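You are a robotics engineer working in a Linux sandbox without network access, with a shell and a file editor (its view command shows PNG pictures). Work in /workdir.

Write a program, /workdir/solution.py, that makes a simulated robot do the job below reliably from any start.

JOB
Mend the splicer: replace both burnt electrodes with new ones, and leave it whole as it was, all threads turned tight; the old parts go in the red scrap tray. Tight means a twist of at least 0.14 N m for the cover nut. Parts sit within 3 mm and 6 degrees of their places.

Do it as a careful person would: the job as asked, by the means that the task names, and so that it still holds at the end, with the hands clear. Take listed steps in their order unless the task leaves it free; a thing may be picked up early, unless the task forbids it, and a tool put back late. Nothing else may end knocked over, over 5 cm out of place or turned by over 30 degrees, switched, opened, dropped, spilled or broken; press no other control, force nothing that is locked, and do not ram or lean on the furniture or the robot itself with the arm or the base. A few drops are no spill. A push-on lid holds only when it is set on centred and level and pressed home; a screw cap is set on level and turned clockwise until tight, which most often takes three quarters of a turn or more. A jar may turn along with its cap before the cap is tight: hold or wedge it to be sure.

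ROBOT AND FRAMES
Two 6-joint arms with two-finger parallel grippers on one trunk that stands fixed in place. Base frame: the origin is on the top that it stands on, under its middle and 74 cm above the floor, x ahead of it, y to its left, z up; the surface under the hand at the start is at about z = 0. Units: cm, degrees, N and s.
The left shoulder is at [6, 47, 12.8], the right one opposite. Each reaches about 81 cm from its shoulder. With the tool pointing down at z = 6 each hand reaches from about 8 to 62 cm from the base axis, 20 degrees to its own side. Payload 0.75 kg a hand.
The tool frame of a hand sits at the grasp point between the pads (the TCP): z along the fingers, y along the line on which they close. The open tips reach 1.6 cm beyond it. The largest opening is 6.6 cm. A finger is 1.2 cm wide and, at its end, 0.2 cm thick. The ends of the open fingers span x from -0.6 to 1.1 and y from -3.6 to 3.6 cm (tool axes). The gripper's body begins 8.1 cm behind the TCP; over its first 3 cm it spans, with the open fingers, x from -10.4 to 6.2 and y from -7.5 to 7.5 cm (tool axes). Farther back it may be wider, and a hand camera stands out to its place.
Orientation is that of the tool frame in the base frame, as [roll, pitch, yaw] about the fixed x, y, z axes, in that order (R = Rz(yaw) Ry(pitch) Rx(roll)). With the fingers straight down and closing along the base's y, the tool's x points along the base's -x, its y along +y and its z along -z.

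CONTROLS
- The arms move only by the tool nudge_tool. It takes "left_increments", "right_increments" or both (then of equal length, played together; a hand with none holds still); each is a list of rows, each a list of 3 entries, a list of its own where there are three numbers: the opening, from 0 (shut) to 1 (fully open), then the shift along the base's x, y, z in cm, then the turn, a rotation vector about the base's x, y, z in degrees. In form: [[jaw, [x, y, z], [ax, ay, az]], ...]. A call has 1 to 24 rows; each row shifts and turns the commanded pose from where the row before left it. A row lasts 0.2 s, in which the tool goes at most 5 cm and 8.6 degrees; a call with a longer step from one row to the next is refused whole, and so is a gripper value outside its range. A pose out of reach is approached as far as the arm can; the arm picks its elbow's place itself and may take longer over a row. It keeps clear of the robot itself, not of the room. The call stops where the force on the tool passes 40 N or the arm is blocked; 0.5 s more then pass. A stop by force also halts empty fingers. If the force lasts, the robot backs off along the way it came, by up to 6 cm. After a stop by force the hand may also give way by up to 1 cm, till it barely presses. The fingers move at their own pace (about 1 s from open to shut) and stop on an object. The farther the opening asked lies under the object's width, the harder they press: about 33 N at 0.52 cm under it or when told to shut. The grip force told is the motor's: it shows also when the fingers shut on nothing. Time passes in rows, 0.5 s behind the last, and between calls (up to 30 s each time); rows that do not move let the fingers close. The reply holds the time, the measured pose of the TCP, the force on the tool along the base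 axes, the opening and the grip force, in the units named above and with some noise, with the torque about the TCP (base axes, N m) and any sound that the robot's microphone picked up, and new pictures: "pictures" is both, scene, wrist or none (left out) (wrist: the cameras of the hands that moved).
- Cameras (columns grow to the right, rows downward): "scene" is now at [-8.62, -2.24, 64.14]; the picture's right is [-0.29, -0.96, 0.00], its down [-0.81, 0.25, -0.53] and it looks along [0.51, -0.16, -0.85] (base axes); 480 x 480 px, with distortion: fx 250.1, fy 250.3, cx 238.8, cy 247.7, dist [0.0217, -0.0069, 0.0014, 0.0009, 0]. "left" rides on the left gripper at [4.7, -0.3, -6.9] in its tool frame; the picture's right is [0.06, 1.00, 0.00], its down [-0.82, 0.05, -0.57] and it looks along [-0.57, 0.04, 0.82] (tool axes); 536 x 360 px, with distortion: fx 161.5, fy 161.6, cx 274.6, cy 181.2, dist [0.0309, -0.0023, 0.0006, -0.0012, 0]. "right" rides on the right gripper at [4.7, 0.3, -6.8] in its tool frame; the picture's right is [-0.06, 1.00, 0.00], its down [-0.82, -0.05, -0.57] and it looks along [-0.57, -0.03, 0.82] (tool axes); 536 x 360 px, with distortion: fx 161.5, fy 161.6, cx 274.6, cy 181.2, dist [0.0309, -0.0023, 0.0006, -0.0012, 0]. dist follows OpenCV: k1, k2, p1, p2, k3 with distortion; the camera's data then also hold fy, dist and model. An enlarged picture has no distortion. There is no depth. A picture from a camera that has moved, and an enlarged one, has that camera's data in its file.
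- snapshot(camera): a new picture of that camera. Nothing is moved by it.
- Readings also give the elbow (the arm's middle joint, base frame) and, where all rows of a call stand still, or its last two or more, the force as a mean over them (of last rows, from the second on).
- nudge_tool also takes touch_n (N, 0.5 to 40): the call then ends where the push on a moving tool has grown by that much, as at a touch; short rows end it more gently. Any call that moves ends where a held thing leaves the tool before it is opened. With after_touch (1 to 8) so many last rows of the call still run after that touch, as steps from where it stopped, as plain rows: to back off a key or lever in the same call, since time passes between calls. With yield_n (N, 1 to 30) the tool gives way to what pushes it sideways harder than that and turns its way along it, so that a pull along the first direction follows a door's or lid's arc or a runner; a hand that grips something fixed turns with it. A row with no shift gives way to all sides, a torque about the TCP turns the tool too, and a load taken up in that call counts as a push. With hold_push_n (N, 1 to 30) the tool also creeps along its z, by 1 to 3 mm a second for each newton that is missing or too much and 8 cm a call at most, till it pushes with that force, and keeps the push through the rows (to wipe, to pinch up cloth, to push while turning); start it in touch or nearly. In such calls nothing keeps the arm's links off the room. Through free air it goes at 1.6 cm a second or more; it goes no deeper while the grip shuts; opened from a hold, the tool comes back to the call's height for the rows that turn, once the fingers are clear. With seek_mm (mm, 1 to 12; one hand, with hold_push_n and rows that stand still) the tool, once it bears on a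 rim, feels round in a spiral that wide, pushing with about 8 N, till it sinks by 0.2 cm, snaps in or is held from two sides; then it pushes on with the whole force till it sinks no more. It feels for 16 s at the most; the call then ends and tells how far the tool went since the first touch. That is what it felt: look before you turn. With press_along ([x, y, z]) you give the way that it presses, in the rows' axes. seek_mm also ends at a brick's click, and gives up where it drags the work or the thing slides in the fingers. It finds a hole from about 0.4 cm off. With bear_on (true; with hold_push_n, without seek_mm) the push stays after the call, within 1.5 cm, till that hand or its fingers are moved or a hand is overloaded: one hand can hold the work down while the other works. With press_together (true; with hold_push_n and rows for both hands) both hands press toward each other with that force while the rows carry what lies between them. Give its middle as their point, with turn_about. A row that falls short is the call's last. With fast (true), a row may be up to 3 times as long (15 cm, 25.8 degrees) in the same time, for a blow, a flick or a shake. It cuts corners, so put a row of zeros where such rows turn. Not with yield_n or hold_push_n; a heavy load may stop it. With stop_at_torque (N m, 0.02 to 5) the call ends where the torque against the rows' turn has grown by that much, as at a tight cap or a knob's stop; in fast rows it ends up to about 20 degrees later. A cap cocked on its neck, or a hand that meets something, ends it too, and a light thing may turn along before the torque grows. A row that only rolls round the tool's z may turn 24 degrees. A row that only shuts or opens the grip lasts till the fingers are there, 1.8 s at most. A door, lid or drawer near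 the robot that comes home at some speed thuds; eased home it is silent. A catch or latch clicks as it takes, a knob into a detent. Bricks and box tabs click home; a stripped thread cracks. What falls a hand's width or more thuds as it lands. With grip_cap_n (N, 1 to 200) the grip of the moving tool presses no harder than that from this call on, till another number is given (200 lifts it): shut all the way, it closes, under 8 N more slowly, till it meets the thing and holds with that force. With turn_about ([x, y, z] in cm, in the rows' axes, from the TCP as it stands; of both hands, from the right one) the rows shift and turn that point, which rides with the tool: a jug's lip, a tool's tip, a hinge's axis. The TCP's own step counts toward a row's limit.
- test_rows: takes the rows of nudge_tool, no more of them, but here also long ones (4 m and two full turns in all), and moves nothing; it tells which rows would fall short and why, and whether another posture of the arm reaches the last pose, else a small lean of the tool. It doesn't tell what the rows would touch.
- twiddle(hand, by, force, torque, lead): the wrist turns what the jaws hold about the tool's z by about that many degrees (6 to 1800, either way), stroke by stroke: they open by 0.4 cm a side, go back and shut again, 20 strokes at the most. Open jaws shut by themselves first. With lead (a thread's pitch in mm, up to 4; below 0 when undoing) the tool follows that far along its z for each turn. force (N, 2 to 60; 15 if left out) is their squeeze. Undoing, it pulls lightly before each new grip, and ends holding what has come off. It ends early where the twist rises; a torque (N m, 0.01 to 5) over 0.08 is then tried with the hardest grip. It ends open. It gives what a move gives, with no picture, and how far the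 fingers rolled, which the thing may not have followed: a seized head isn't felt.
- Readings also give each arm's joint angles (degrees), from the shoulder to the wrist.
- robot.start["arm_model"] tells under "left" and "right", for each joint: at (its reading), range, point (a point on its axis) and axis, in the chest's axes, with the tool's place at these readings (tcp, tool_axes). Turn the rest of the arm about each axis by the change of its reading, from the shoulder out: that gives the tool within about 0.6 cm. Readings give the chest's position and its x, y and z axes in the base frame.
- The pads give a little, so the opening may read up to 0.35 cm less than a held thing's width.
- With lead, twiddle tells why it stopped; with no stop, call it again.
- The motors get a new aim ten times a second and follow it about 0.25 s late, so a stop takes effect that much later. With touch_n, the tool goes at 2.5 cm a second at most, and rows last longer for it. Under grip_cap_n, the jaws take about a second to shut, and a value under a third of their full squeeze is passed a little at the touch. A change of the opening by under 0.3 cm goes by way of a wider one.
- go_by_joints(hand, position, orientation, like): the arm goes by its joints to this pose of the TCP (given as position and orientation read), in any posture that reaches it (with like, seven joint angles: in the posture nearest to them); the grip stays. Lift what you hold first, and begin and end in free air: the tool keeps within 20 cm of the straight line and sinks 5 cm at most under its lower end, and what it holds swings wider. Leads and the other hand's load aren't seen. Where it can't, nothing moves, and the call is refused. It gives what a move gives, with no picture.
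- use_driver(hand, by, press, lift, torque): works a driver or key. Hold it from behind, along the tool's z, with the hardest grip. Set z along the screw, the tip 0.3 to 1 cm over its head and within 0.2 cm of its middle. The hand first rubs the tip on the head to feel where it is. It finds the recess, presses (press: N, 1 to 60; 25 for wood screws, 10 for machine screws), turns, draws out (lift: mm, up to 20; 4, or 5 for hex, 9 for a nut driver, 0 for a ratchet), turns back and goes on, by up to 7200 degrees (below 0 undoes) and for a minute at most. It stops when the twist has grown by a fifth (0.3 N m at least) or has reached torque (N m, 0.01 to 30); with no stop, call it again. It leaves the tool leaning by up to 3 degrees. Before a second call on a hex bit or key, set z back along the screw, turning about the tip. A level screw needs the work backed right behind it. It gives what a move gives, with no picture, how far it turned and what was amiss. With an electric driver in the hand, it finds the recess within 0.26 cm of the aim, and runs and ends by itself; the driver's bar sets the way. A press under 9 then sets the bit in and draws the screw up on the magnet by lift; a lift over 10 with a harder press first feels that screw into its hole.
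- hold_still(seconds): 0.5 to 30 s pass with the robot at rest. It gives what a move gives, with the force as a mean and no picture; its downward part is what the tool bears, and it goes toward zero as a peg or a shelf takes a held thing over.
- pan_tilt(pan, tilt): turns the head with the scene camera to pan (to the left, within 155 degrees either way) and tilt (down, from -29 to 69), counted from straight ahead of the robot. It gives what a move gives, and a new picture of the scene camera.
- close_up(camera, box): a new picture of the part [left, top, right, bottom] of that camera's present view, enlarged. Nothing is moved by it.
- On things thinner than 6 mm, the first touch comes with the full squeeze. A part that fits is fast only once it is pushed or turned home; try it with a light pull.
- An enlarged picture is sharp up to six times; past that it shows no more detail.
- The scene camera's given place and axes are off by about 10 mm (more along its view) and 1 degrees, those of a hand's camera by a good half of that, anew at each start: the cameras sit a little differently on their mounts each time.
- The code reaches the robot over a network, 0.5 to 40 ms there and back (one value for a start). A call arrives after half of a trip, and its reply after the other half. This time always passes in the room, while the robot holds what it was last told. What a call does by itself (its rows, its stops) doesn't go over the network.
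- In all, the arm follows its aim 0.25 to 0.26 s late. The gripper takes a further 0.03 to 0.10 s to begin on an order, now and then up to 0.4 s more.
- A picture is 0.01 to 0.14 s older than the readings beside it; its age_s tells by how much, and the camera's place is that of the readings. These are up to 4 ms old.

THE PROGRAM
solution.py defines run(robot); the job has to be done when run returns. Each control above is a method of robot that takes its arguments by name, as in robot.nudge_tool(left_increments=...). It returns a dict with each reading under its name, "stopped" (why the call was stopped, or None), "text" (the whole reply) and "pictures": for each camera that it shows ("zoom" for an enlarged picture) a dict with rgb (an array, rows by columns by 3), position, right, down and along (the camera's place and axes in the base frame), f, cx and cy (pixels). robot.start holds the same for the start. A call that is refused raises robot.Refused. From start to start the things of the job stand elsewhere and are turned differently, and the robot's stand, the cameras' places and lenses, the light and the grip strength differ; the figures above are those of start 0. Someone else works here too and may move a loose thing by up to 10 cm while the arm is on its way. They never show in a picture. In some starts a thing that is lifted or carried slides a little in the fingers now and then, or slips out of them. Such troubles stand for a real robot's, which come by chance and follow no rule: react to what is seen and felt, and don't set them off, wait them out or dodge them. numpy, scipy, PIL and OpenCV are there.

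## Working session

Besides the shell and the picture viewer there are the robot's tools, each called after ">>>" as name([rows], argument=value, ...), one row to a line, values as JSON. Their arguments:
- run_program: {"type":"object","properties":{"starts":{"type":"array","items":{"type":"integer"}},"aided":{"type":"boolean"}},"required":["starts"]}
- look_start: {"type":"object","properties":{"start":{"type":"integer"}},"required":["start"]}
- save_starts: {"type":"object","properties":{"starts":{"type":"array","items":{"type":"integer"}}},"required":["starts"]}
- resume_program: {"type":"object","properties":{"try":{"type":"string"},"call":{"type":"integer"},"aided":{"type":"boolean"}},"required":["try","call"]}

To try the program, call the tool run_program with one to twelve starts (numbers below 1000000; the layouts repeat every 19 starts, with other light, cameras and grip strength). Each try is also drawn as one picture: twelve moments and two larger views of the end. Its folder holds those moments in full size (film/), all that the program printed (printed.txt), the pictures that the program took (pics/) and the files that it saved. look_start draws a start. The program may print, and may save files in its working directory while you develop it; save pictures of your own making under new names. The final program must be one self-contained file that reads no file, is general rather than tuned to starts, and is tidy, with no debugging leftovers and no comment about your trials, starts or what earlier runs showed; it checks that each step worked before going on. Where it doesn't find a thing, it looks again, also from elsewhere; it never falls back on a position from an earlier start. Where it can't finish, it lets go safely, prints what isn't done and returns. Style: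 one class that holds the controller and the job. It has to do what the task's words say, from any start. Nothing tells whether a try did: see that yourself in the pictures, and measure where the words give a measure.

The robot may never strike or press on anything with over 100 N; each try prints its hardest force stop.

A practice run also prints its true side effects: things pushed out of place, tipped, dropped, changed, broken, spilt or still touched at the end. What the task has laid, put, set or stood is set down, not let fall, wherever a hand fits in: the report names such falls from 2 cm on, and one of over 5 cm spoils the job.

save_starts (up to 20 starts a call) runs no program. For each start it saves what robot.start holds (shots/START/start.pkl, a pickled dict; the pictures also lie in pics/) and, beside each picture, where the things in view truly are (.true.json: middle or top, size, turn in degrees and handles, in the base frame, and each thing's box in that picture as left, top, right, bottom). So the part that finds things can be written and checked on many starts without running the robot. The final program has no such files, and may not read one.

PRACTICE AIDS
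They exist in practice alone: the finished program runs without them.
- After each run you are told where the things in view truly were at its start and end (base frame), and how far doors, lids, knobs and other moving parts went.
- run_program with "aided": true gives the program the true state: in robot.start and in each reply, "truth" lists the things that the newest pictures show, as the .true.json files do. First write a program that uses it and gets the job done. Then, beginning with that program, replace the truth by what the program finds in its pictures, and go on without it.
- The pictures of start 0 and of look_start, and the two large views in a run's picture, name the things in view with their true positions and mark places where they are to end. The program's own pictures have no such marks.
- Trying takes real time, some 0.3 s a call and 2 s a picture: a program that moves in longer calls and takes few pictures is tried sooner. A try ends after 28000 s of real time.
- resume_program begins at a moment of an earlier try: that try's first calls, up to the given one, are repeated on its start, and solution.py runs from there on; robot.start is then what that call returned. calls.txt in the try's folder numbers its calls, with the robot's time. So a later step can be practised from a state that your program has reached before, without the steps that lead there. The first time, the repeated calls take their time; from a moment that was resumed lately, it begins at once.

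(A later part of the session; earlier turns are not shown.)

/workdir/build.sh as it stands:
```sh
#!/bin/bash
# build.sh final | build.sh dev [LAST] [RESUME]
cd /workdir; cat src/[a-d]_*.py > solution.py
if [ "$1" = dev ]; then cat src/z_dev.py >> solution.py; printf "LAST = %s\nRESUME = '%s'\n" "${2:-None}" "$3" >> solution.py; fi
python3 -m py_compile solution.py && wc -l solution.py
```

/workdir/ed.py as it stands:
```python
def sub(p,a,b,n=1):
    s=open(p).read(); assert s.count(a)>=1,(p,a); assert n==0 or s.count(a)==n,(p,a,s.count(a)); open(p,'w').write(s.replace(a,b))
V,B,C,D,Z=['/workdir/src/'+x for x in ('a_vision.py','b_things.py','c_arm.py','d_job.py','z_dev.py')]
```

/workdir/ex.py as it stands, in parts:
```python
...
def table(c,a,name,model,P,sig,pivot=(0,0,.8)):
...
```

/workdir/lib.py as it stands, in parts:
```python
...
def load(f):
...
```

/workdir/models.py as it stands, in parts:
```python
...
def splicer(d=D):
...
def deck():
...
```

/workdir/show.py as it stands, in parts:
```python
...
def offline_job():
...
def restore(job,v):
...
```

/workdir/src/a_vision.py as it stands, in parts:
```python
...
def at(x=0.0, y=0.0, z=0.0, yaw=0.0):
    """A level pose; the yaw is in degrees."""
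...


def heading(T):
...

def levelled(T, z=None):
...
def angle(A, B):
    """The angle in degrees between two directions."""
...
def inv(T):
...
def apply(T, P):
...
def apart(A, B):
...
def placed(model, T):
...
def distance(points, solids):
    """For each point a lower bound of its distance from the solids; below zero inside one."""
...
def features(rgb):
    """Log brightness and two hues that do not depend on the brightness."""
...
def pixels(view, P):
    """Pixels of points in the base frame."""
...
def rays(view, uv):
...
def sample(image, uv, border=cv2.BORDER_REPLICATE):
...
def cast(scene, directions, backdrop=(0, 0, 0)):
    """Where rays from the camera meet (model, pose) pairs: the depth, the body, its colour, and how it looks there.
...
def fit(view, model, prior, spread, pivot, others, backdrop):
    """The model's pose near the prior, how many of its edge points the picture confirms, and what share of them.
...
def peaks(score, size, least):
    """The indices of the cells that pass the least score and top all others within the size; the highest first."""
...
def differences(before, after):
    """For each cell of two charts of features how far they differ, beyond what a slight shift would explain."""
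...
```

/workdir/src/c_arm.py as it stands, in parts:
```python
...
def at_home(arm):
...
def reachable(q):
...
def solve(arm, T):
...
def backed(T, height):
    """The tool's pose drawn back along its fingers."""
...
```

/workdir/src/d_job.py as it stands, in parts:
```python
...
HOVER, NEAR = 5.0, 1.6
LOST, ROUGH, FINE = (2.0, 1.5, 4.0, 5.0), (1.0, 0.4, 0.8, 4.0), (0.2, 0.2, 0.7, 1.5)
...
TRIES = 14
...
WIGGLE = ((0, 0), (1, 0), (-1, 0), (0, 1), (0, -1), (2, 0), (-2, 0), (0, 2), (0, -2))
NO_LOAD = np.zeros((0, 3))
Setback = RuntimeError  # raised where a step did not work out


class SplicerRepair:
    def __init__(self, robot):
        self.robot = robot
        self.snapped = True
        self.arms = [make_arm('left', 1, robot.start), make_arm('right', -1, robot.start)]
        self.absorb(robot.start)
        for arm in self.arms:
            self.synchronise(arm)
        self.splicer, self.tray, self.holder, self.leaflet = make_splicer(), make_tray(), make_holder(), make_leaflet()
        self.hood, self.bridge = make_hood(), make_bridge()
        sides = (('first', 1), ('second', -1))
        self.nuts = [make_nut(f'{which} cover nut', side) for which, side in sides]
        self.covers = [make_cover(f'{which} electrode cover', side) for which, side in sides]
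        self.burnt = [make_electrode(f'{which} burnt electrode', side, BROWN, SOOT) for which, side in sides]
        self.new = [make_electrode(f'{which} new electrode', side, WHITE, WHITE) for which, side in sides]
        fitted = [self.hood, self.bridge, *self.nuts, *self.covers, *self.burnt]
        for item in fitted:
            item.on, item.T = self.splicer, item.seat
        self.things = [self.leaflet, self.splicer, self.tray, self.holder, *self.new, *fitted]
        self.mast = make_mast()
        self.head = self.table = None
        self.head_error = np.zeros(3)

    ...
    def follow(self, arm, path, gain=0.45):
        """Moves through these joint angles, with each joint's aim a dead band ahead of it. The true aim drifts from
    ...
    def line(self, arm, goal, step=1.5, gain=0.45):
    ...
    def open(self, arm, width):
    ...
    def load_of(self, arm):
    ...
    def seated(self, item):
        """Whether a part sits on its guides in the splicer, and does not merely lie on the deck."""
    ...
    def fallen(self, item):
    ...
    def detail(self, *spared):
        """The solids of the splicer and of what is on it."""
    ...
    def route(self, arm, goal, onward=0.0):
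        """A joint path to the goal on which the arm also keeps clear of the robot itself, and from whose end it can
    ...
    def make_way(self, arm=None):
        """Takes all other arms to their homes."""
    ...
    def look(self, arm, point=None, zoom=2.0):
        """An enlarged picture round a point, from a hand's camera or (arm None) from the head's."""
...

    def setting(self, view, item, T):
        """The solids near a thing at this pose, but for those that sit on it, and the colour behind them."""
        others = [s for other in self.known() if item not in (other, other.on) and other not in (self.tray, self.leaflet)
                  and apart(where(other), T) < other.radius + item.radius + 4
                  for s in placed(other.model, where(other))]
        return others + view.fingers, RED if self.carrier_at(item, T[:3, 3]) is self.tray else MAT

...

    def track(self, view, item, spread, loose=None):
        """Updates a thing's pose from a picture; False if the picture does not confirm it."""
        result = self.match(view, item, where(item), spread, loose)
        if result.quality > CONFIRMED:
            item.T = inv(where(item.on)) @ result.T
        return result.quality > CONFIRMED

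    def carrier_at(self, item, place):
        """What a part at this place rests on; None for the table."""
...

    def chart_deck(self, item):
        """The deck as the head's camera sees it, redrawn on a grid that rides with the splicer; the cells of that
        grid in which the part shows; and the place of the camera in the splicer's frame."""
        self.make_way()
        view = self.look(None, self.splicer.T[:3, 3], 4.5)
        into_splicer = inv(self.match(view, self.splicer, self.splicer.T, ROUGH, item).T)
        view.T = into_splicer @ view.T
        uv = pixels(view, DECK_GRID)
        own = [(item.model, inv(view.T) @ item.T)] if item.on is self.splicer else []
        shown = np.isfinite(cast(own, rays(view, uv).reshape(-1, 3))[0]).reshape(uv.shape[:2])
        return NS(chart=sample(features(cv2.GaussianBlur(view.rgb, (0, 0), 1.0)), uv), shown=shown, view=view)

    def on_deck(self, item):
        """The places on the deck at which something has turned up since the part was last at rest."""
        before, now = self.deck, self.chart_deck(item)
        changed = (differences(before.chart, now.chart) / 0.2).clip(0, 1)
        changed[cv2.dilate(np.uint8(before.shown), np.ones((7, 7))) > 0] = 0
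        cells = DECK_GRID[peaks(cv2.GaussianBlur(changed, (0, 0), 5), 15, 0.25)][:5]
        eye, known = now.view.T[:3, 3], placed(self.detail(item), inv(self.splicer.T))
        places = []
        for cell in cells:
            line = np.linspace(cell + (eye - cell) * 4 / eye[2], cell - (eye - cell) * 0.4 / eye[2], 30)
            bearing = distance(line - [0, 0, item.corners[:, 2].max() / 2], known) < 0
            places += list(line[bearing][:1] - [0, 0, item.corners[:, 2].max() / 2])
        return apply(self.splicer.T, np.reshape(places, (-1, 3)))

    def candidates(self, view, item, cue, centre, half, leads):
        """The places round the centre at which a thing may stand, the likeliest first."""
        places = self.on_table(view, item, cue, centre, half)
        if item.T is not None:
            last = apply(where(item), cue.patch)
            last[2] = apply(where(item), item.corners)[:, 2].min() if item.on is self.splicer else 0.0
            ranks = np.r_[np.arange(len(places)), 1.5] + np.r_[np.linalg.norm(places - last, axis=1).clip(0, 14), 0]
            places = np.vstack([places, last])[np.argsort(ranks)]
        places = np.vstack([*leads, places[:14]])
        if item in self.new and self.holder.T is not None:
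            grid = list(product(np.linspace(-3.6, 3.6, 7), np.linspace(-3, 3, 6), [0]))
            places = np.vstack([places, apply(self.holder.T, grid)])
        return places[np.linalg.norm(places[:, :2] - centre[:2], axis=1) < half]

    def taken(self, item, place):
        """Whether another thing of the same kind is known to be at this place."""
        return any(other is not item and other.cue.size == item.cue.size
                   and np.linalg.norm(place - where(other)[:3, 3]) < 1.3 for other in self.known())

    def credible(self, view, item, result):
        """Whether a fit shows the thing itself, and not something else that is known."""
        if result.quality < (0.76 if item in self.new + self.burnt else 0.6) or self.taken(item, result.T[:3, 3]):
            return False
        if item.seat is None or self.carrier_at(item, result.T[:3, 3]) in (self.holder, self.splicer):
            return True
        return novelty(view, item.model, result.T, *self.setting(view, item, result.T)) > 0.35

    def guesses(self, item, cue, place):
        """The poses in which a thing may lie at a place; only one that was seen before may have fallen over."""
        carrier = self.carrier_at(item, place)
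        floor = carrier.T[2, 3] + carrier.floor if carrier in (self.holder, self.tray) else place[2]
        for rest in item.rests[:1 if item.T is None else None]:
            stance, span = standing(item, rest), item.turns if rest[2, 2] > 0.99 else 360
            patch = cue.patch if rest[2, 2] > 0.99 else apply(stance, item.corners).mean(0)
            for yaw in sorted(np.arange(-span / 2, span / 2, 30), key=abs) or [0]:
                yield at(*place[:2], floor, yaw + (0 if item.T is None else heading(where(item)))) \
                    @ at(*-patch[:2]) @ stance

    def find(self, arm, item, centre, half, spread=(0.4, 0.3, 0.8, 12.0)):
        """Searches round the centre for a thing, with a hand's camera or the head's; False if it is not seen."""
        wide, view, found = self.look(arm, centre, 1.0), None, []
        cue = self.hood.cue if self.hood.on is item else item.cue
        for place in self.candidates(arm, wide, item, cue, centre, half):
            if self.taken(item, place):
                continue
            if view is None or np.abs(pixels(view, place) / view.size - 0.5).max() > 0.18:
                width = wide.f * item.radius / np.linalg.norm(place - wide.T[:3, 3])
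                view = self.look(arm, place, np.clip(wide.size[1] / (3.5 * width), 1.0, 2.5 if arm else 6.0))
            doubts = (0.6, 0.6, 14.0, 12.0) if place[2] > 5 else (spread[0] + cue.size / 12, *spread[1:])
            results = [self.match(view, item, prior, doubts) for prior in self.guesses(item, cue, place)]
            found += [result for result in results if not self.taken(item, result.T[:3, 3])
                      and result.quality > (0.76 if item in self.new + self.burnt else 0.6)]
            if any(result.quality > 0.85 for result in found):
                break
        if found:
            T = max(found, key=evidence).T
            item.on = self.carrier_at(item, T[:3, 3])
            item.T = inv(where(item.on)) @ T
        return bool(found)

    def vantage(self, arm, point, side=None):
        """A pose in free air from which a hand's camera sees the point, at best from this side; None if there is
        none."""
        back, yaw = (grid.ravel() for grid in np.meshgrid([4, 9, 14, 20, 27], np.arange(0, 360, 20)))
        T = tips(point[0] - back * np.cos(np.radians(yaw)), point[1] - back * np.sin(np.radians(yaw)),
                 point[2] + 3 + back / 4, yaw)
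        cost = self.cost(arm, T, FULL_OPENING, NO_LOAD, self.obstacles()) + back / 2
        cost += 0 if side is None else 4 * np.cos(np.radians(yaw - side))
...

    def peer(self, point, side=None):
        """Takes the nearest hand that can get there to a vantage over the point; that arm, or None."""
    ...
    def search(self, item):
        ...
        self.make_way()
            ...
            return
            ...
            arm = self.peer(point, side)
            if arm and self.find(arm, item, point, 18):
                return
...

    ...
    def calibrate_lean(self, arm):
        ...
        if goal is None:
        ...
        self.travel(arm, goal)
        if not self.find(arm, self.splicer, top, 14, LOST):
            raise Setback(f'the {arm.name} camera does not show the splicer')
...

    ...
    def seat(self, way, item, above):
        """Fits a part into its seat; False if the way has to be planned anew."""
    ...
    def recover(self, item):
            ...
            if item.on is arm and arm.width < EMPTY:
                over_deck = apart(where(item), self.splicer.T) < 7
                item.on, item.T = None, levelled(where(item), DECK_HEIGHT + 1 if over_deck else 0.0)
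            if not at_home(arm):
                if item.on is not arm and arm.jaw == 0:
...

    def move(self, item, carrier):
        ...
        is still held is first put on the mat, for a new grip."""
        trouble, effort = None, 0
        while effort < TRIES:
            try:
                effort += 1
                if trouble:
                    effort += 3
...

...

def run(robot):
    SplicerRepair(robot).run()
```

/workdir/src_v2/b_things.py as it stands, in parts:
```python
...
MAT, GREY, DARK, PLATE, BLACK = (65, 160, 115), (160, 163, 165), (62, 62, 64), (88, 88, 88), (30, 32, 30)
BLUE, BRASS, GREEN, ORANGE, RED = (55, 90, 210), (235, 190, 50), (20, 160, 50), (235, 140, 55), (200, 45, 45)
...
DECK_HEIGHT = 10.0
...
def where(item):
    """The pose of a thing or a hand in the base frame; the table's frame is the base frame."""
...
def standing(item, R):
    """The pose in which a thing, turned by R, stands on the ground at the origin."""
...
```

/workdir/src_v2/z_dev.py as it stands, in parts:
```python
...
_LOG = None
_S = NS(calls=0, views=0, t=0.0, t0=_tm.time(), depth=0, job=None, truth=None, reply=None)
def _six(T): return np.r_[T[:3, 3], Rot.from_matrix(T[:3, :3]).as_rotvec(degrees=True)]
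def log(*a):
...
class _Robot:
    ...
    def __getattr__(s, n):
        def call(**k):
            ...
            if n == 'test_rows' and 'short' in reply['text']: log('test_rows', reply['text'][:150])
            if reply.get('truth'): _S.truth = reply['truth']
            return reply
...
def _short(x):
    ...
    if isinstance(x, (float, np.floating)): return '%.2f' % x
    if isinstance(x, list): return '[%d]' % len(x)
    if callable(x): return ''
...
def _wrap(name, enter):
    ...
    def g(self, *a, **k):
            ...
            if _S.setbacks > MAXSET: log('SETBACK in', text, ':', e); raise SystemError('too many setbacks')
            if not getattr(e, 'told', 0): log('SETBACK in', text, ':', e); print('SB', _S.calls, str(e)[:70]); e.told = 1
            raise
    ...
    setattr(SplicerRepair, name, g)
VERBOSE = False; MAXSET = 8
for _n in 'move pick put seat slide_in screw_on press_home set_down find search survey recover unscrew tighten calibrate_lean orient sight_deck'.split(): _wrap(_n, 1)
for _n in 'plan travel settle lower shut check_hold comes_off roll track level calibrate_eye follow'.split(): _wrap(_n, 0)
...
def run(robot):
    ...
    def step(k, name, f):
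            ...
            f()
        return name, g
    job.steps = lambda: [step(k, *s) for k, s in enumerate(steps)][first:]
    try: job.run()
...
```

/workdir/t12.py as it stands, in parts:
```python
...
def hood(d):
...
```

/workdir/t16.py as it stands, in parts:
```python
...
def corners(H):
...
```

```bash
cd /workdir && python3 - <<'E'
from ed import *
s=open(D).read()
def cut(s,a,b,new): i=s.index(a); j=s.index(b,i); return s[:i]+new+s[j:]
s=cut(s,'    def setting(self','    def track(self','''    def setting(self, view, item, T, riders=()):
        """The solids near a thing at this pose, but for those of its riders, and the colour behind them."""
        others = [s for other in self.known() if other not in (item, self.tray, self.leaflet, *riders)
                  and apart(where(other), T) < other.radius + item.radius + 4
                  for s in placed(other.model, where(other))]
        return others + view.fingers, RED if self.carrier_at(item, T[:3, 3]) is self.tray else MAT

    def match(self, view, item, prior, spread, loose=None):
        """Fits a thing along with all that sits on it, but for the part that may be loose."""
        riders = [other for other in self.things if other.on is item and other is not loose]
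        model = item.model + [s for other in riders for s in placed(other.model, other.T)]
        return fit(view, model, prior, spread, item.cue.patch, *self.setting(view, item, prior, riders))

''')
s=cut(s,'    def chart_deck(self','    def candidates(self','''    def chart_deck(self, item):
        """The deck as the head's camera sees it, redrawn on a grid that rides with the splicer; the cells in which
        the part shows; and the camera's place in the splicer's frame."""
        self.make_way()
        view = self.look(None, self.splicer.T[:3, 3], 4.5)
        view.T = inv(self.match(view, self.splicer, self.splicer.T, ROUGH).T) @ view.T
        uv = pixels(view, DECK_GRID)
        own = [(item.model, inv(view.T) @ item.T)] if item.on is self.splicer else []
        return NS(chart=sample(features(cv2.GaussianBlur(view.rgb, (0, 0), 1.0)), uv), eye=view.T[:3, 3],
                  shown=np.isfinite(cast(own, rays(view, uv).reshape(-1, 3))[0]).reshape(uv.shape[:2]))

    def leads(self, item):
        """Where a part may have come to lie in the splicer's frame: where the deck has changed since the part's move
        began, and in its seat."""
        now, known = self.chart_deck(item), placed(self.detail(item), inv(self.splicer.T))
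        changed = (differences(self.deck.chart, now.chart) / 0.2).clip(0, 1)
        changed[cv2.dilate(np.uint8(self.deck.shown), np.ones((7, 7))) > 0] = 0
        places = []
        for cell in DECK_GRID[peaks(cv2.GaussianBlur(changed, (0, 0), 5), 15, 0.25)][:4]:
            feet = cell + np.outer(np.arange(5, -1, -0.2), now.eye - cell) / now.eye[2] - [0, 0, item.cue.patch[2] / 2]
            places += list(feet[distance(feet, known) < 0][:1])
        return places + [apply(item.seat, item.cue.patch * [1, 1, 0])]

''')
s=s.replace("        places = np.vstack([*leads, places[:14]])\n","        places = np.vstack([*(apply(self.splicer.T, lead) for lead in leads), places[:14]])\n")
s=cut(s,'    def taken(self','    def credible(self','''    def taken(self, item, place):
        """Whether another part is known to be at this place; in the splicer only one of the same kind counts."""
        return any(other is not item and other.seat is not None and item.seat is not None
                   and (other.on is not self.splicer or other.cue.size == item.cue.size)
                   and np.linalg.norm(place - where(other)[:3, 3]) < 1.3 for other in self.known())

''')
s=cut(s,'    def guesses(self','    def vantage(self','''    def guesses(self, item, cue, place):
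        """The poses in which a thing may lie at a place. It stands upright at the start, and in its seat."""
        carrier = self.carrier_at(item, place)
        floor = carrier.T[2, 3] + carrier.floor if carrier in (self.holder, self.tray) else place[2]
        in_seat = carrier is self.splicer and np.allclose(place, apply(carrier.T @ item.seat, cue.patch * [1, 1, 0]))
        for rest in item.rests[:1 if item.T is None or in_seat else None]:
            stance, span = standing(item, rest), item.turns if rest[2, 2] > 0.99 else 360
            patch = cue.patch if rest[2, 2] > 0.99 else apply(stance, item.corners).mean(0)
            last = carrier.T @ item.seat if in_seat else np.eye(4) if item.T is None else where(item)
            for yaw in sorted(np.arange(-span / 2, span / 2, 30), key=abs) or [0]:
                yield at(*place[:2], floor, yaw + heading(last)) @ at(*-patch[:2]) @ stance

    def find(self, arm, item, centre, half, leads=(), spread=(0.4, 0.3, 0.8, 12.0)):
        """Searches round the centre for a thing, with a hand's camera or the head's; False if it is not seen."""
        wide, view, found = self.look(arm, centre, 1.0), None, []
        cue = self.hood.cue if self.hood.on is item else item.cue
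        if arm and leads:
            self.track(wide, self.splicer, ROUGH, item)
        for place in self.candidates(wide, item, cue, centre, half, leads):
            if self.taken(item, place):
                continue
            if view is None or np.abs(pixels(view, place) / view.size - 0.5).max() > 0.18:
                width = wide.f * item.radius / np.linalg.norm(place - wide.T[:3, 3])
                view = self.look(arm, place, np.clip(wide.size[1] / (3.5 * width), 1.0, 2.5 if arm else 6.0))
            doubts = (0.6, 0.6, 14.0, 12.0) if place[2] > 5 else (spread[0] + cue.size / 12, *spread[1:])
            results = [self.match(view, item, prior, doubts) for prior in self.guesses(item, cue, place)]
            found += [result for result in results if self.credible(view, item, result)]
            if any(result.quality > 0.85 and result.support > 12 for result in found):
                break
        if found:
            T = max(found, key=evidence).T
            item.on = self.carrier_at(item, T[:3, 3])
            item.T = inv(where(item.on)) @ T
        return bool(found)

''')
s=s.replace("self.find(arm, self.splicer, top, 14, LOST)","self.find(arm, self.splicer, top, 14, spread=LOST)")
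s=s.replace("""        self.make_way()
        if self.find(None, item, self.table.middle, 75) and item.on is not self.splicer and not self.fallen(item):
            return
""","""        self.make_way()
        leads = self.leads(item) if item.seat is not None and self.deck else []
        if self.find(None, item, self.table.middle, 75, leads) and item.on is not self.splicer \\
                and not self.fallen(item):
            return
""")
s=s.replace("if arm and self.find(arm, item, point, 18):","if arm and self.find(arm, item, point, 18, leads):")
s=s.replace("""                over_deck = apart(where(item), self.splicer.T) < 7
                item.on, item.T = None, levelled(where(item), DECK_HEIGHT + 1 if over_deck else 0.0)
""","""                item.on, item.T = None, levelled(where(item), 0.0)
""")
s=s.replace("self.head = self.table = None","self.head = self.table = self.deck = None")
s=s.replace("""        trouble, effort = None, 0
        while effort < TRIES:
            try:
                effort += 1
""","""        trouble, effort, self.deck = None, 0, None
        while effort < TRIES:
            try:
                effort += 1
                self.deck = self.deck or self.chart_deck(item)
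""")
s=s.replace("NO_LOAD = np.zeros((0, 3))\n","NO_LOAD = np.zeros((0, 3))\nDECK_GRID = np.dstack(np.broadcast_arrays(*np.ogrid[-10:10:0.1, -10:10:0.1], 0.8))\n")
open(D,'w').write(s)
E
sed -n '/    def search/,/    def survey/p' src/d_job.py
```

```text
    def search(self, item):
        """Looks for a thing with the head's camera, and then with the hands' from one place after another."""
        self.make_way()
        leads = self.leads(item) if item.seat is not None and self.deck else []
        if self.find(None, item, self.table.middle, 75, leads) and item.on is not self.splicer \
                and not self.fallen(item):
            return
        last = self.table.middle if item.T is None else where(item)[:3, 3]
        points = self.table.places[10::20, 10::20][self.table.top[10::20, 10::20]]
        points = sorted(points, key=lambda point: np.linalg.norm(point - last))[:10]
        close = [] if item.T is None else [(last + [0, 0, 1], side) for side in (None, 0, 120, 240)]
        for point, side in close + [(point + [0, 0, 12], None) for point in points]:
            arm = self.peer(point, side)
            if arm and self.find(arm, item, point, 18, leads):
                return
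        raise Setback(f'the {item.name} is nowhere to be seen')

    def survey(self, things):
```

```bash
cd /workdir && python3 - <<'E'
from ed import *
s=open(Z).read()
s=s.replace("VERBOSE = False; MAXSET = 8","VERBOSE = False; MAXSET = 7; DROP = 0.4")
s=s.replace("for _n in 'move pick put","for _n in 'leads move pick put")
s=s.replace("    if isinstance(x, list): return '[%d]' % len(x)","    if isinstance(x, list): return '[%d]' % len(x) if not x or not isinstance(x[0], np.ndarray) else ' '.join(str(p.round(1)) for p in x)")
s=s.replace("            if reply.get('truth'): _S.truth = reply['truth']","            if reply.get('truth'): _S.truth = reply['truth']; _S.truths.append(reply['truth'])")
s=s.replace("truth=None, reply=None)","truth=None, reply=None, truths=[], drop=False, dropped=None, rng=None, lost=[])")
s=s.replace("def run(robot):\n","""_KIND = {'nut': 'cover nut', 'cover': 'electrode cover', 'burnt electrode': 'burnt electrode', 'new electrode': 'new electrode', 'bridge': 'mirror bridge', 'hood': 'wind hood'}
def _centre(item): return apply(where(item), (item.corners.min(0) + item.corners.max(0)) / 2)
def _true(job, item):
    kind = [v for k, v in _KIND.items() if item.name.endswith(k)][0]
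    twins = [_centre(o) for o in job.known() if o is not item and o.name.endswith(kind.split()[-1]) and o.cue.colour == item.cue.colour]
    for truth in _S.truths[::-1]:
        mine = [t for t in truth if t['name'] == kind and 'centre' in t]
        far = lambda t: min([np.linalg.norm(t['centre'] - c) for c in twins] + [99])
        if len(mine) > len(twins) or mine and max(map(far, mine)) > 2: return max(mine, key=far)
_go, _search, _chart = SplicerRepair.go, SplicerRepair.search, SplicerRepair.chart_deck
def _chart2(self, item):
    d = _chart(self, item); log('chart v%d' % _S.views); _pk.dump(d, open('v/chart%03d.pk' % _S.views, 'wb')); return d
def _go2(self, arm, goal):
    item = self.load_of(arm)
    if not (item and _S.drop): return _go(self, arm, goal)
    _S.drop = False; path = self.route(arm, goal)
    if path is None: raise Setback('no way')
    if _S.rng.random() > .15: self.follow(arm, path[1:_S.rng.integers(1, len(path)) + 1])
    log('DROP', item.name, 'from', _centre(item))
    self.open(arm, min(arm.width + 1.5, 6.6)); self.line(arm, backed(arm.T, 1.0)); self.open(arm, 0.0); self.robot.hold_still(seconds=2)
    _S.dropped = item; _S.truths = []
    raise Setback('dev drop')
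def _search2(self, item):
    if item.seat is None or not _S.dropped: return _search(self, item)
    try: _search(self, item); fail = None
    except Setback as e: fail = e
    t = _true(self, item); err = np.linalg.norm(_centre(item) - t['centre']) if t else -1
    log('VERDICT', item.name, 'NONE' if fail else 'WRONG' if err > 1.8 else 'ok', 'err %.1f' % err, _centre(item), 'tilt %.0f' % angle(where(item)[:3, 2], (0, 0, 1)), 'true', t and (t['centre'], t['tilt'], t['yaw']))
    if t and t['centre'][2] > -1 and (fail or err > 1.8):
        c = np.array(t['centre']); arm = self.peer(c + [0, 0, 1]); view = self.look(arm, c, 2.0 if arm else 6.0)
        place = np.r_[c[:2], max(c[2] - item.cue.patch[2] / 2, 10) if c[2] > 9 else 0]
        best = max((self.match(view, item, p, (0.8, 0.6, 14.0, 12.0) if c[2] > 9 else (1.0, .3, .8, 12.0)) for p in self.guesses(item, item.cue, place)), key=evidence)
        item.on = self.carrier_at(item, best.T[:3, 3]); item.T = inv(where(item.on)) @ best.T
        log('GUIDED v%d' % view.n, _short(best), _centre(item), 'tilt %.0f' % angle(where(item)[:3, 2], (0, 0, 1)))
    elif fail: raise SystemError('lost')
SplicerRepair.go, SplicerRepair.search, SplicerRepair.chart_deck = _go2, _search2, _chart2
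def run(robot):
    _S.rng = np.random.default_rng(int(abs(robot.start['pictures']['scene']['rgb'].sum())) if 'scene' in robot.start.get('pictures', {}) else 1)
""")
s=s.replace("""            f()
        return name, g""","""            _S.setbacks = 0; _S.dropped = None; _S.drop = k not in (0, 2) and _S.rng.random() < DROP and _tm.time() - _S.t0 < 4500
            if not DROP: return f()
            if any(name.endswith(x) or x.endswith('cover') and k > 13 and k < 17 for x in _S.lost): return log('SKIPPED')
            try: f(); _S.dropped and (log('RECOVERED', name), print('recovered', k))
            except (Setback, SystemError) as e:
                log('GIVEUP', name, e); print('GIVEUP', k, e); _S.lost.append(name.split(' the ')[-1]); _S.setbacks = 0
                item = [t for t in job.things if name.endswith(t.name)]
                if not item or job.seated(item[0]) and k < 10: raise SystemError('cannot go on')
                for arm in job.arms:
                    if job.load_of(arm): job.load_of(arm).T = None; job.load_of(arm).on = None
                    job.open(arm, 4.0 if arm.width < 3.5 else 6.6)
                    if not at_home(arm) and reachable(solve(arm, backed(arm.T, HOVER))): job.line(arm, backed(arm.T, HOVER))
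        return name, g""")
s=s.replace("print('SB', _S.calls, str(e)[:70])","DROP or print('SB', _S.calls, str(e)[:70])")
open(Z,'w').write(s)
E
./build.sh dev && python3 - <<'E'
from t45 import *
job=offline_job()
# offline check of the deck chart with two head views of run 042/50
def at_view(n):
    v=load(f'runs/042_start50/v/{n:03d}.pkl'); names=restore(job,v); job.look=lambda *a,**k: load(f'runs/042_start50/v/{n:03d}.pkl'); job.make_way=lambda *a:None; return names
names=at_view(58); nut=names['first cover nut']; nut.on=job.splicer; nut.T=nut.seat; job.deck=job.chart_deck(nut); print(job.deck.shown.sum(),job.deck.eye)
names=at_view(59); nut.on=None; nut.T=at(); print(job.leads(nut)); d=differences(job.deck.chart,job.chart_deck(nut).chart); print(np.percentile(d,[50,90,99,100]))
names=at_view(120); nut.on=None; nut.T=at(); print(job.leads(nut)); d=differences(job.deck.chart,job.chart_deck(nut).chart); print(np.percentile(d,[50,90,99,100]))
E
python3 t37.py 2>&1 | tail -5
```

```text
1833 solution.py
667 [24.37 46.38 53.11]
[array([ 2.27, -2.01,  1.67]), array([1.8, 2.7, 1.7])]
[0.01 0.03 0.14 0.39]
[array([1.8, 2.7, 1.7])]
[0.   0.01 0.03 0.1 ]
     right cost 0.4 g [ 0.  0. 90.] gcost 0.0 to splicer place [1.8 2.7 1.7 0.  0.  0. ]
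     right cost 0.4 g [ -0.  -0. -90.] gcost 0.0 to splicer place [1.8 2.7 1.7 0.  0.  0. ]
038_start39 16 mirror bridge first 0.0s all 1.2s right cost 1.2 g [ 0.  0. 90.] gcost 0.0 to splicer place [0.  0.  1.7 0.  0.  0. ] 31
     right cost 1.4 g [  0.   0. -90.] gcost 0.0 to splicer place [0.  0.  1.7 0.  0.  0. ]
     right cost 6.3 g [ 0.  0. 90.] gcost 0.0 to None place [  0. -19.   0.   0.   0.   0.]
```

```bash
cd /workdir && (python3 -m pyflakes solution.py 2>&1 | head)
```

```text
python3.13: No module named pyflakes
```

>>> run_program(starts=[57,50,47,51,58,59,60,61,62,63,64,67], aided=true)

```text
start 57: the program ran to its end; ended at 2811 s after 2096 calls; force stops 2, the hardest at 45 N; side effects: mend burnt was dropped, not set down; picture: runs/043_start57/film.png
truly, at the start (base frame, cm): splicer body middle [18.7, 2.2, 6.3], turned -89.0 degrees; new electrode middle [11.6, -15.7, 0.6], turned -150.0 degrees; new electrode middle [24.8, -9.0, 0.6], turned -50.0 degrees; wind hood middle [18.8, 2.2, 12.9], turned -89.0 degrees; red scrap tray top [19.5, -27.0, 0.4], turned -90.0 degrees; leaflet middle [39.8, -12.6, 13.3], turned -91.0 degrees; red scrap tray middle [19.5, -27.0, 1.3], turned -90.0 degrees; electrode holder middle [6.0, -23.5, 0.5], turned -90.0 degrees
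truly, at the end (base frame, cm): splicer body middle [18.8, 2.4, 6.3], turned -88.0 degrees; wind hood middle [18.9, 2.4, 12.9], turned -88.0 degrees; burnt electrode middle [19.3, -28.8, 1.0], turned -121.0 degrees; red scrap tray top [19.6, -26.9, 0.4], turned -90.0 degrees; red scrap tray middle [19.6, -26.9, 1.3], turned -90.0 degrees; leaflet middle [39.8, -12.6, 13.3], turned -91.0 degrees
recovered 3
recovered 4
GIVEUP 5 too many setbacks
recovered 6
recovered 7
GIVEUP 8 too many setbacks

start 50: the program ran to its end; ended at 4750 s after 3816 calls; force stops 1, the hardest at 40 N; side effects: none; picture: runs/043_start50/film.png
truly, at the start (base frame, cm): splicer body middle [41.1, -13.4, 6.3], turned 101.0 degrees; new electrode middle [40.5, 10.7, 0.6], turned -1.0 degrees; new electrode middle [48.2, 9.7, 0.6], turned 50.0 degrees; wind hood middle [41.0, -13.5, 12.9], turned 101.0 degrees; red scrap tray top [35.5, 22.0, 0.4], turned 90.0 degrees; leaflet middle [17.4, -14.3, 13.3], turned 86.0 degrees; red scrap tray middle [35.5, 22.0, 1.3], turned 90.0 degrees; electrode holder middle [49.0, 18.5, 0.5], turned 90.0 degrees
truly, at the end (base frame, cm): splicer body middle [40.8, -13.3, 6.3], turned 104.0 degrees; new electrode middle [-3.9, 9.6, 0.6], turned -2.0 degrees; electrode cover middle [43.4, -12.6, 10.9], turned 104.0 degrees; new electrode middle [5.9, 13.5, 0.6], turned -92.0 degrees; electrode cover middle [38.1, -14.0, 10.8], turned 104.0 degrees; mirror bridge middle [40.9, -14.3, 12.2], turned 104.0 degrees; cover nut middle [37.6, -12.2, 12.6], turned 24.0 degrees; cover nut middle [59.6, -5.8, 1.1], turned 75.0 degrees; wind hood middle [31.0, -32.7, 2.9], turned -179.0 degrees; burnt electrode middle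 [41.9, -56.8, 0.6], turned 0.0 degrees; burnt electrode middle [35.4, 25.4, 1.0], turned 119.0 degrees; red scrap tray top [35.6, 21.9, 0.4], turned 90.0 degrees; red scrap tray middle [35.6, 21.9, 1.3], turned 90.0 degrees; leaflet middle [17.4, -14.2, 13.3], turned 86.0 degrees
GIVEUP 1 too many setbacks
recovered 3
recovered 4
recovered 7
recovered 8
GIVEUP 9 too many setbacks
GIVEUP 10 the first new electrode does not stay in its place
GIVEUP 11 the second new electrode does not stay in its place
GIVEUP 15 the second cover nut does not stay in its place

start 47: the program ran to its end; ended at 2510 s after 1732 calls; force stops 1, the hardest at 43 N; side effects: mend burnt was dropped, not set down; picture: runs/043_start47/film.png
truly, at the start (base frame, cm): splicer body middle [17.5, -4.4, 6.3], turned -58.0 degrees; new electrode middle [4.2, -31.1, 0.6], turned -97.0 degrees; new electrode middle [-1.5, -22.6, 0.6], turned 115.0 degrees; wind hood middle [17.5, -4.3, 12.9], turned -58.0 degrees; red scrap tray top [19.0, -22.1, 0.4], turned 167.0 degrees; red scrap tray middle [19.0, -22.1, 1.3], turned 167.0 degrees; leaflet middle [46.7, -10.6, 13.3], turned -83.0 degrees; electrode holder middle [6.0, -23.5, 0.5], turned -90.0 degrees
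truly, at the end (base frame, cm): splicer body middle [17.5, -4.4, 6.3], turned -59.0 degrees; wind hood middle [17.6, -4.3, 12.9], turned -58.0 degrees; burnt electrode middle [14.6, -15.0, 0.6], turned -121.0 degrees; burnt electrode middle [21.2, -23.1, 1.0], turned 48.0 degrees; red scrap tray top [19.0, -22.0, 0.4], turned 167.0 degrees; red scrap tray middle [19.0, -22.0, 1.3], turned 167.0 degrees
recovered 4
recovered 5
GIVEUP 9 too many setbacks
recovered 13

start 51: the program ran to its end; ended at 2278 s after 1634 calls; force stops 4, the hardest at 48 N; side effects: none; picture: runs/043_start51/film.png
truly, at the start (base frame, cm): splicer body middle [20.6, 5.6, 6.3], turned -81.0 degrees; new electrode middle [8.6, -8.2, 0.6], turned -4.0 degrees; new electrode middle [25.9, -25.8, 0.6], turned -52.0 degrees; wind hood middle [20.7, 5.6, 12.9], turned -81.0 degrees; red scrap tray top [18.9, -13.2, 0.4], turned -160.0 degrees; leaflet middle [48.6, -12.7, 13.3], turned -87.0 degrees; red scrap tray middle [18.9, -13.2, 1.3], turned -160.0 degrees; electrode holder middle [6.0, -23.5, 0.5], turned -90.0 degrees
truly, at the end (base frame, cm): splicer body middle [20.6, 5.6, 6.3], turned -81.0 degrees; new electrode middle [18.8, 5.3, 10.6], turned -81.0 degrees; electrode cover middle [20.7, 26.6, 2.1], turned -89.0 degrees; mirror bridge middle [37.9, 22.9, 0.5], turned 0.0 degrees; cover nut middle [29.9, 22.7, 0.9], turned 135.0 degrees; wind hood middle [20.7, 5.6, 12.9], turned -81.0 degrees; burnt electrode middle [21.8, -13.5, 1.0], turned 139.0 degrees; burnt electrode middle [15.8, -15.1, 1.0], turned 167.0 degrees; red scrap tray top [18.9, -13.1, 0.4], turned -160.0 degrees; leaflet middle [48.6, -12.7, 13.3], turned -87.0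 degrees
recovered 4
GIVEUP 5 too many setbacks
GIVEUP 6 too many setbacks
recovered 7

start 58: the program ran to its end; ended at 3965 s after 2866 calls; force stops 10, the hardest at 54 N; side effects: none; picture: runs/043_start58/film.png
truly, at the start (base frame, cm): splicer body middle [19.3, -7.7, 6.3], turned -99.0 degrees; new electrode middle [8.0, -19.5, 0.6], turned -98.0 degrees; new electrode middle [2.2, -11.0, 0.6], turned 139.0 degrees; wind hood middle [19.4, -7.7, 12.9], turned -99.0 degrees; red scrap tray top [18.5, -27.0, 0.4], turned -76.0 degrees; red scrap tray middle [18.5, -27.0, 1.3], turned -76.0 degrees
truly, at the end (base frame, cm): splicer body middle [19.3, -7.7, 6.3], turned -99.0 degrees; new electrode middle [8.0, -19.5, 0.6], turned -98.0 degrees; electrode cover middle [16.8, -7.3, 10.9], turned -98.0 degrees; new electrode middle [17.6, -7.4, 10.6], turned -99.0 degrees; electrode cover middle [22.1, -8.1, 10.8], turned -99.0 degrees; mirror bridge middle [33.1, -38.7, 0.5], turned -91.0 degrees; cover nut middle [11.1, -2.5, 0.9], turned 8.0 degrees; cover nut middle [21.8, -9.9, 12.6], turned -170.0 degrees; wind hood middle [9.3, -26.1, 3.5], turned 81.0 degrees; burnt electrode middle [18.0, -26.3, 1.0], turned 164.0 degrees; burnt electrode middle [20.4, -28.0, 1.0], turned 14.0 degrees; red scrap tray top [18.6, -26.9, 0.4], turned -76.0 degrees; red scrap tray middle [18.6, -26.9, 1.3], turned -76.0 degrees
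GIVEUP 1 too many setbacks
GIVEUP 3 too many setbacks
recovered 4
recovered 5
recovered 6
recovered 7
GIVEUP 10 too many setbacks
GIVEUP 15 too many setbacks

start 59: the program ran to its end; ended at 2352 s after 1852 calls; force stops 1, the hardest at 42 N; side effects: none; picture: runs/043_start59/film.png
truly, at the start (base frame, cm): splicer body middle [15.5, -3.4, 6.3], turned -88.0 degrees; new electrode middle [8.1, -21.6, 1.2], turned 24.0 degrees; new electrode middle [6.9, -35.0, 0.6], turned 37.0 degrees; wind hood middle [15.6, -3.4, 12.9], turned -88.0 degrees; red scrap tray top [19.5, -27.0, 0.4], turned -90.0 degrees; red scrap tray middle [19.5, -27.0, 1.3], turned -90.0 degrees; leaflet middle [44.7, -5.6, 13.3], turned -84.0 degrees; electrode holder middle [5.5, -23.2, 0.5], turned -57.0 degrees
truly, at the end (base frame, cm): splicer body middle [15.7, -3.7, 6.3], turned -90.0 degrees; new electrode middle [6.8, -35.2, 0.6], turned 37.0 degrees; wind hood middle [15.8, -3.7, 12.9], turned -90.0 degrees; burnt electrode middle [19.2, -30.5, 1.0], turned -121.0 degrees; burnt electrode middle [18.7, -24.7, 1.0], turned 61.0 degrees; red scrap tray top [19.6, -26.9, 0.4], turned -90.0 degrees; red scrap tray middle [19.6, -26.9, 1.3], turned -90.0 degrees
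recovered 1
GIVEUP 10 too many setbacks
recovered 11
recovered 12
recovered 13
recovered 15
recovered 16
recovered 17

start 60: the program ran to its end; ended at 2331 s after 1615 calls; force stops 12, the hardest at 61 N; side effects: none; picture: runs/043_start60/film.png
truly, at the start (base frame, cm): splicer body middle [15.3, -5.4, 6.3], turned 83.0 degrees; new electrode middle [27.2, 27.4, 0.6], turned 71.0 degrees; new electrode middle [6.9, 8.1, 1.2], turned 104.0 degrees; wind hood middle [15.2, -5.4, 12.9], turned 83.0 degrees; red scrap tray top [5.5, 22.0, 0.4], turned 90.0 degrees; electrode holder middle [10.8, 8.8, 0.5], turned 87.0 degrees; red scrap tray middle [5.5, 22.0, 1.3], turned 90.0 degrees
truly, at the end (base frame, cm): splicer body middle [15.3, -5.4, 6.3], turned 83.0 degrees; new electrode middle [13.4, -5.2, 10.6], turned -97.0 degrees; mirror bridge middle [1.6, -21.7, 0.5], turned 1.0 degrees; wind hood middle [15.2, -5.4, 12.9], turned 83.0 degrees; burnt electrode middle [4.3, 24.8, 1.0], turned 89.0 degrees; burnt electrode middle [5.0, 18.5, 1.0], turned -90.0 degrees; red scrap tray top [5.5, 21.9, 0.4], turned 90.0 degrees
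GIVEUP 3 too many setbacks
recovered 4
recovered 5
recovered 13

start 61: the program ran to its end; ended at 1087 s after 836 calls; force stops 6, the hardest at 54 N; side effects: none; picture: runs/043_start61/film.png
truly, at the start (base frame, cm): splicer body middle [16.2, 5.2, 6.3], turned -75.0 degrees; new electrode middle [-2.0, -34.3, 0.6], turned 149.0 degrees; new electrode middle [-7.2, -25.6, 0.6], turned 25.0 degrees; wind hood middle [16.3, 5.3, 12.9], turned -75.0 degrees; red scrap tray top [15.5, -18.3, 0.4], turned 62.0 degrees; leaflet middle [40.3, 0.1, 13.3], turned -94.0 degrees; red scrap tray middle [15.5, -18.3, 1.3], turned 62.0 degrees; electrode holder middle [1.0, -23.5, 0.5], turned -90.0 degrees
truly, at the end (base frame, cm): splicer body middle [16.2, 5.2, 6.3], turned -75.0 degrees; new electrode middle [-2.0, -34.3, 0.6], turned 149.0 degrees; electrode cover middle [13.7, 4.6, 10.9], turned -75.0 degrees; new electrode middle [-7.2, -25.6, 0.6], turned 25.0 degrees; electrode cover middle [18.9, 6.0, 10.9], turned -75.0 degrees; mirror bridge middle [17.8, 24.7, 0.5], turned 91.0 degrees; cover nut middle [17.9, -4.8, 1.1], turned -153.0 degrees; cover nut middle [26.9, 28.8, 0.9], turned 141.0 degrees; wind hood middle [-0.3, 22.7, 2.9], turned -88.0 degrees; red scrap tray top [15.5, -18.3, 0.4], turned 62.0 degrees
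recovered 1
GIVEUP 5 the right arm was stopped: it fell short
Stopped: the right arm was stopped: it fell short. Not done: take off the second cover nut, take off the first electrode cover, take off the second electrode cover, scrap the first burnt electrode, scrap the second burnt electrode, fit the first new electrode, fit the second new electrode, put back the first electrode cover, put back the second electrode cover, put back the first cover nut, put back the second cover nut, put back the mirror bridge, put back the wind hood.

start 62: the program ran to its end; ended at 5180 s after 3160 calls; force stops 6, the hardest at 45 N; side effects: none; picture: runs/043_start62/film.png
truly, at the start (base frame, cm): splicer body middle [17.4, 3.2, 6.3], turned -34.0 degrees; new electrode middle [8.6, -35.0, 0.6], turned 145.0 degrees; new electrode middle [-1.8, -35.9, 0.6], turned 145.0 degrees; wind hood middle [17.5, 3.2, 12.9], turned -34.0 degrees; red scrap tray top [20.0, -19.0, 0.4], turned 3.0 degrees; leaflet middle [41.4, -14.1, 13.3], turned -90.0 degrees; red scrap tray middle [20.0, -19.0, 1.3], turned 3.0 degrees; electrode holder middle [6.0, -23.5, 0.5], turned -90.0 degrees
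truly, at the end (base frame, cm): splicer body middle [17.4, 3.0, 6.3], turned -33.0 degrees; electrode cover middle [16.0, 0.8, 10.8], turned -33.0 degrees; electrode cover middle [19.0, 5.3, 10.9], turned -33.0 degrees; mirror bridge middle [17.1, 4.5, 12.2], turned -123.0 degrees; cover nut middle [17.5, -0.2, 12.6], turned 67.0 degrees; cover nut middle [26.3, 20.6, 1.1], turned -102.0 degrees; wind hood middle [13.7, 32.1, 2.9], turned 29.0 degrees; burnt electrode middle [16.4, -18.3, 1.0], turned 155.0 degrees; burnt electrode middle [21.1, -20.5, 1.0], turned -118.0 degrees; red scrap tray top [20.0, -18.9, 0.4], turned 2.0 degrees; leaflet middle [41.4, -14.1, 13.3], turned -90.0 degrees
GIVEUP 1 too many setbacks
GIVEUP 4 too many setbacks
GIVEUP 10 too many setbacks
GIVEUP 16 too many setbacks

start 63: the program ran to its end; ended at 2888 s after 2233 calls; force stops 2, the hardest at 42 N; side effects: none; picture: runs/043_start63/film.png
truly, at the start (base frame, cm): splicer body middle [16.7, -5.4, 6.3], turned -101.0 degrees; new electrode middle [-2.5, -30.0, 0.6], turned -141.0 degrees; new electrode middle [11.6, -21.4, 0.6], turned -16.0 degrees; wind hood middle [16.8, -5.4, 12.9], turned -101.0 degrees; red scrap tray top [19.5, -27.0, 0.4], turned -90.0 degrees; red scrap tray middle [19.5, -27.0, 1.3], turned -90.0 degrees; leaflet middle [43.7, -0.7, 13.3], turned -90.0 degrees; electrode holder middle [6.0, -23.5, 0.5], turned -90.0 degrees
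truly, at the end (base frame, cm): splicer body middle [16.7, -5.4, 6.3], turned -101.0 degrees; new electrode middle [18.7, -5.8, 10.6], turned 79.0 degrees; electrode cover middle [14.2, -5.0, 10.8], turned -101.0 degrees; new electrode middle [10.8, -20.1, 0.6], turned -22.0 degrees; electrode cover middle [19.4, -5.9, 10.8], turned -101.0 degrees; mirror bridge middle [17.1, -4.5, 12.2], turned -101.0 degrees; cover nut middle [13.8, -6.7, 12.6], turned 158.0 degrees; cover nut middle [19.1, -7.7, 12.6], turned 166.0 degrees; wind hood middle [15.2, -22.8, 4.5], turned 158.0 degrees; red scrap tray middle [19.5, -27.0, 1.3], turned -90.0 degrees
GIVEUP 1 too many setbacks
recovered 3
recovered 5
recovered 6
recovered 8
GIVEUP 11 too many setbacks

start 64: the program ran to its end; ended at 2582 s after 1819 calls; force stops 13, the hardest at 55 N; side effects: none; picture: runs/043_start64/film.png
truly, at the start (base frame, cm): splicer body middle [19.3, -8.9, 6.3], turned -107.0 degrees; new electrode middle [-0.5, -35.5, 0.6], turned 75.0 degrees; new electrode middle [1.4, -23.5, 0.6], turned 175.0 degrees; wind hood middle [19.4, -9.0, 12.9], turned -107.0 degrees; red scrap tray top [19.5, -32.0, 0.4], turned -90.0 degrees; red scrap tray middle [19.5, -32.0, 1.3], turned -90.0 degrees; leaflet middle [47.2, -11.9, 13.3], turned -94.0 degrees; electrode holder middle [6.0, -28.5, 0.5], turned -90.0 degrees
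truly, at the end (base frame, cm): splicer body middle [19.2, -9.0, 6.3], turned -107.0 degrees; mirror bridge middle [25.0, -58.1, 0.5], turned -178.0 degrees; wind hood middle [19.3, -9.0, 12.9], turned -106.0 degrees; burnt electrode middle [19.5, -28.0, 1.0], turned -62.0 degrees; burnt electrode middle [20.6, -32.3, 1.0], turned 29.0 degrees; red scrap tray top [19.6, -31.9, 0.4], turned -90.0 degrees; red scrap tray middle [19.6, -31.9, 1.3], turned -90.0 degrees; leaflet middle [47.2, -11.9, 13.3], turned -94.0 degrees
GIVEUP 3 too many setbacks
recovered 6
recovered 7
recovered 12

start 67: the program ran to its end; ended at 2759 s after 1987 calls; force stops 29, the hardest at 51 N; side effects: none; picture: runs/043_start67/film.png
truly, at the start (base frame, cm): splicer body middle [23.4, 8.4, 6.3], turned 90.0 degrees; new electrode middle [32.4, 25.3, 0.6], turned -78.0 degrees; new electrode middle [6.1, 7.6, 0.6], turned 162.0 degrees; wind hood middle [23.3, 8.4, 12.9], turned 90.0 degrees; red scrap tray top [10.5, 27.0, 0.4], turned 90.0 degrees; electrode holder middle [24.0, 23.5, 0.5], turned 90.0 degrees; red scrap tray middle [10.5, 27.0, 1.3], turned 90.0 degrees
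truly, at the end (base frame, cm): splicer body middle [23.5, 8.4, 6.3], turned 90.0 degrees; new electrode middle [21.5, 8.4, 10.6], turned -90.0 degrees; electrode cover middle [-21.2, 52.6, 0.9], turned -96.0 degrees; mirror bridge middle [-16.7, 40.6, 0.5], turned 173.0 degrees; cover nut middle [30.0, 56.0, 0.9], turned -66.0 degrees; cover nut middle [0.2, 16.8, 0.9], turned -154.0 degrees; wind hood middle [23.4, 8.4, 12.9], turned 90.0 degrees; burnt electrode middle [11.2, 28.5, 1.0], turned 57.0 degrees; burnt electrode middle [10.1, 24.5, 1.0], turned -90.0 degrees; red scrap tray top [10.6, 26.7, 0.4], turned 90.0 degrees; electrode holder middle [24.0, 23.5, 0.5], turned 90.0 degrees; red scrap tray middle [10.6, 26.7, 1.3], turned 90.0 degrees
recovered 1
recovered 3
GIVEUP 5 too many setbacks
GIVEUP 6 too many setbacks
```

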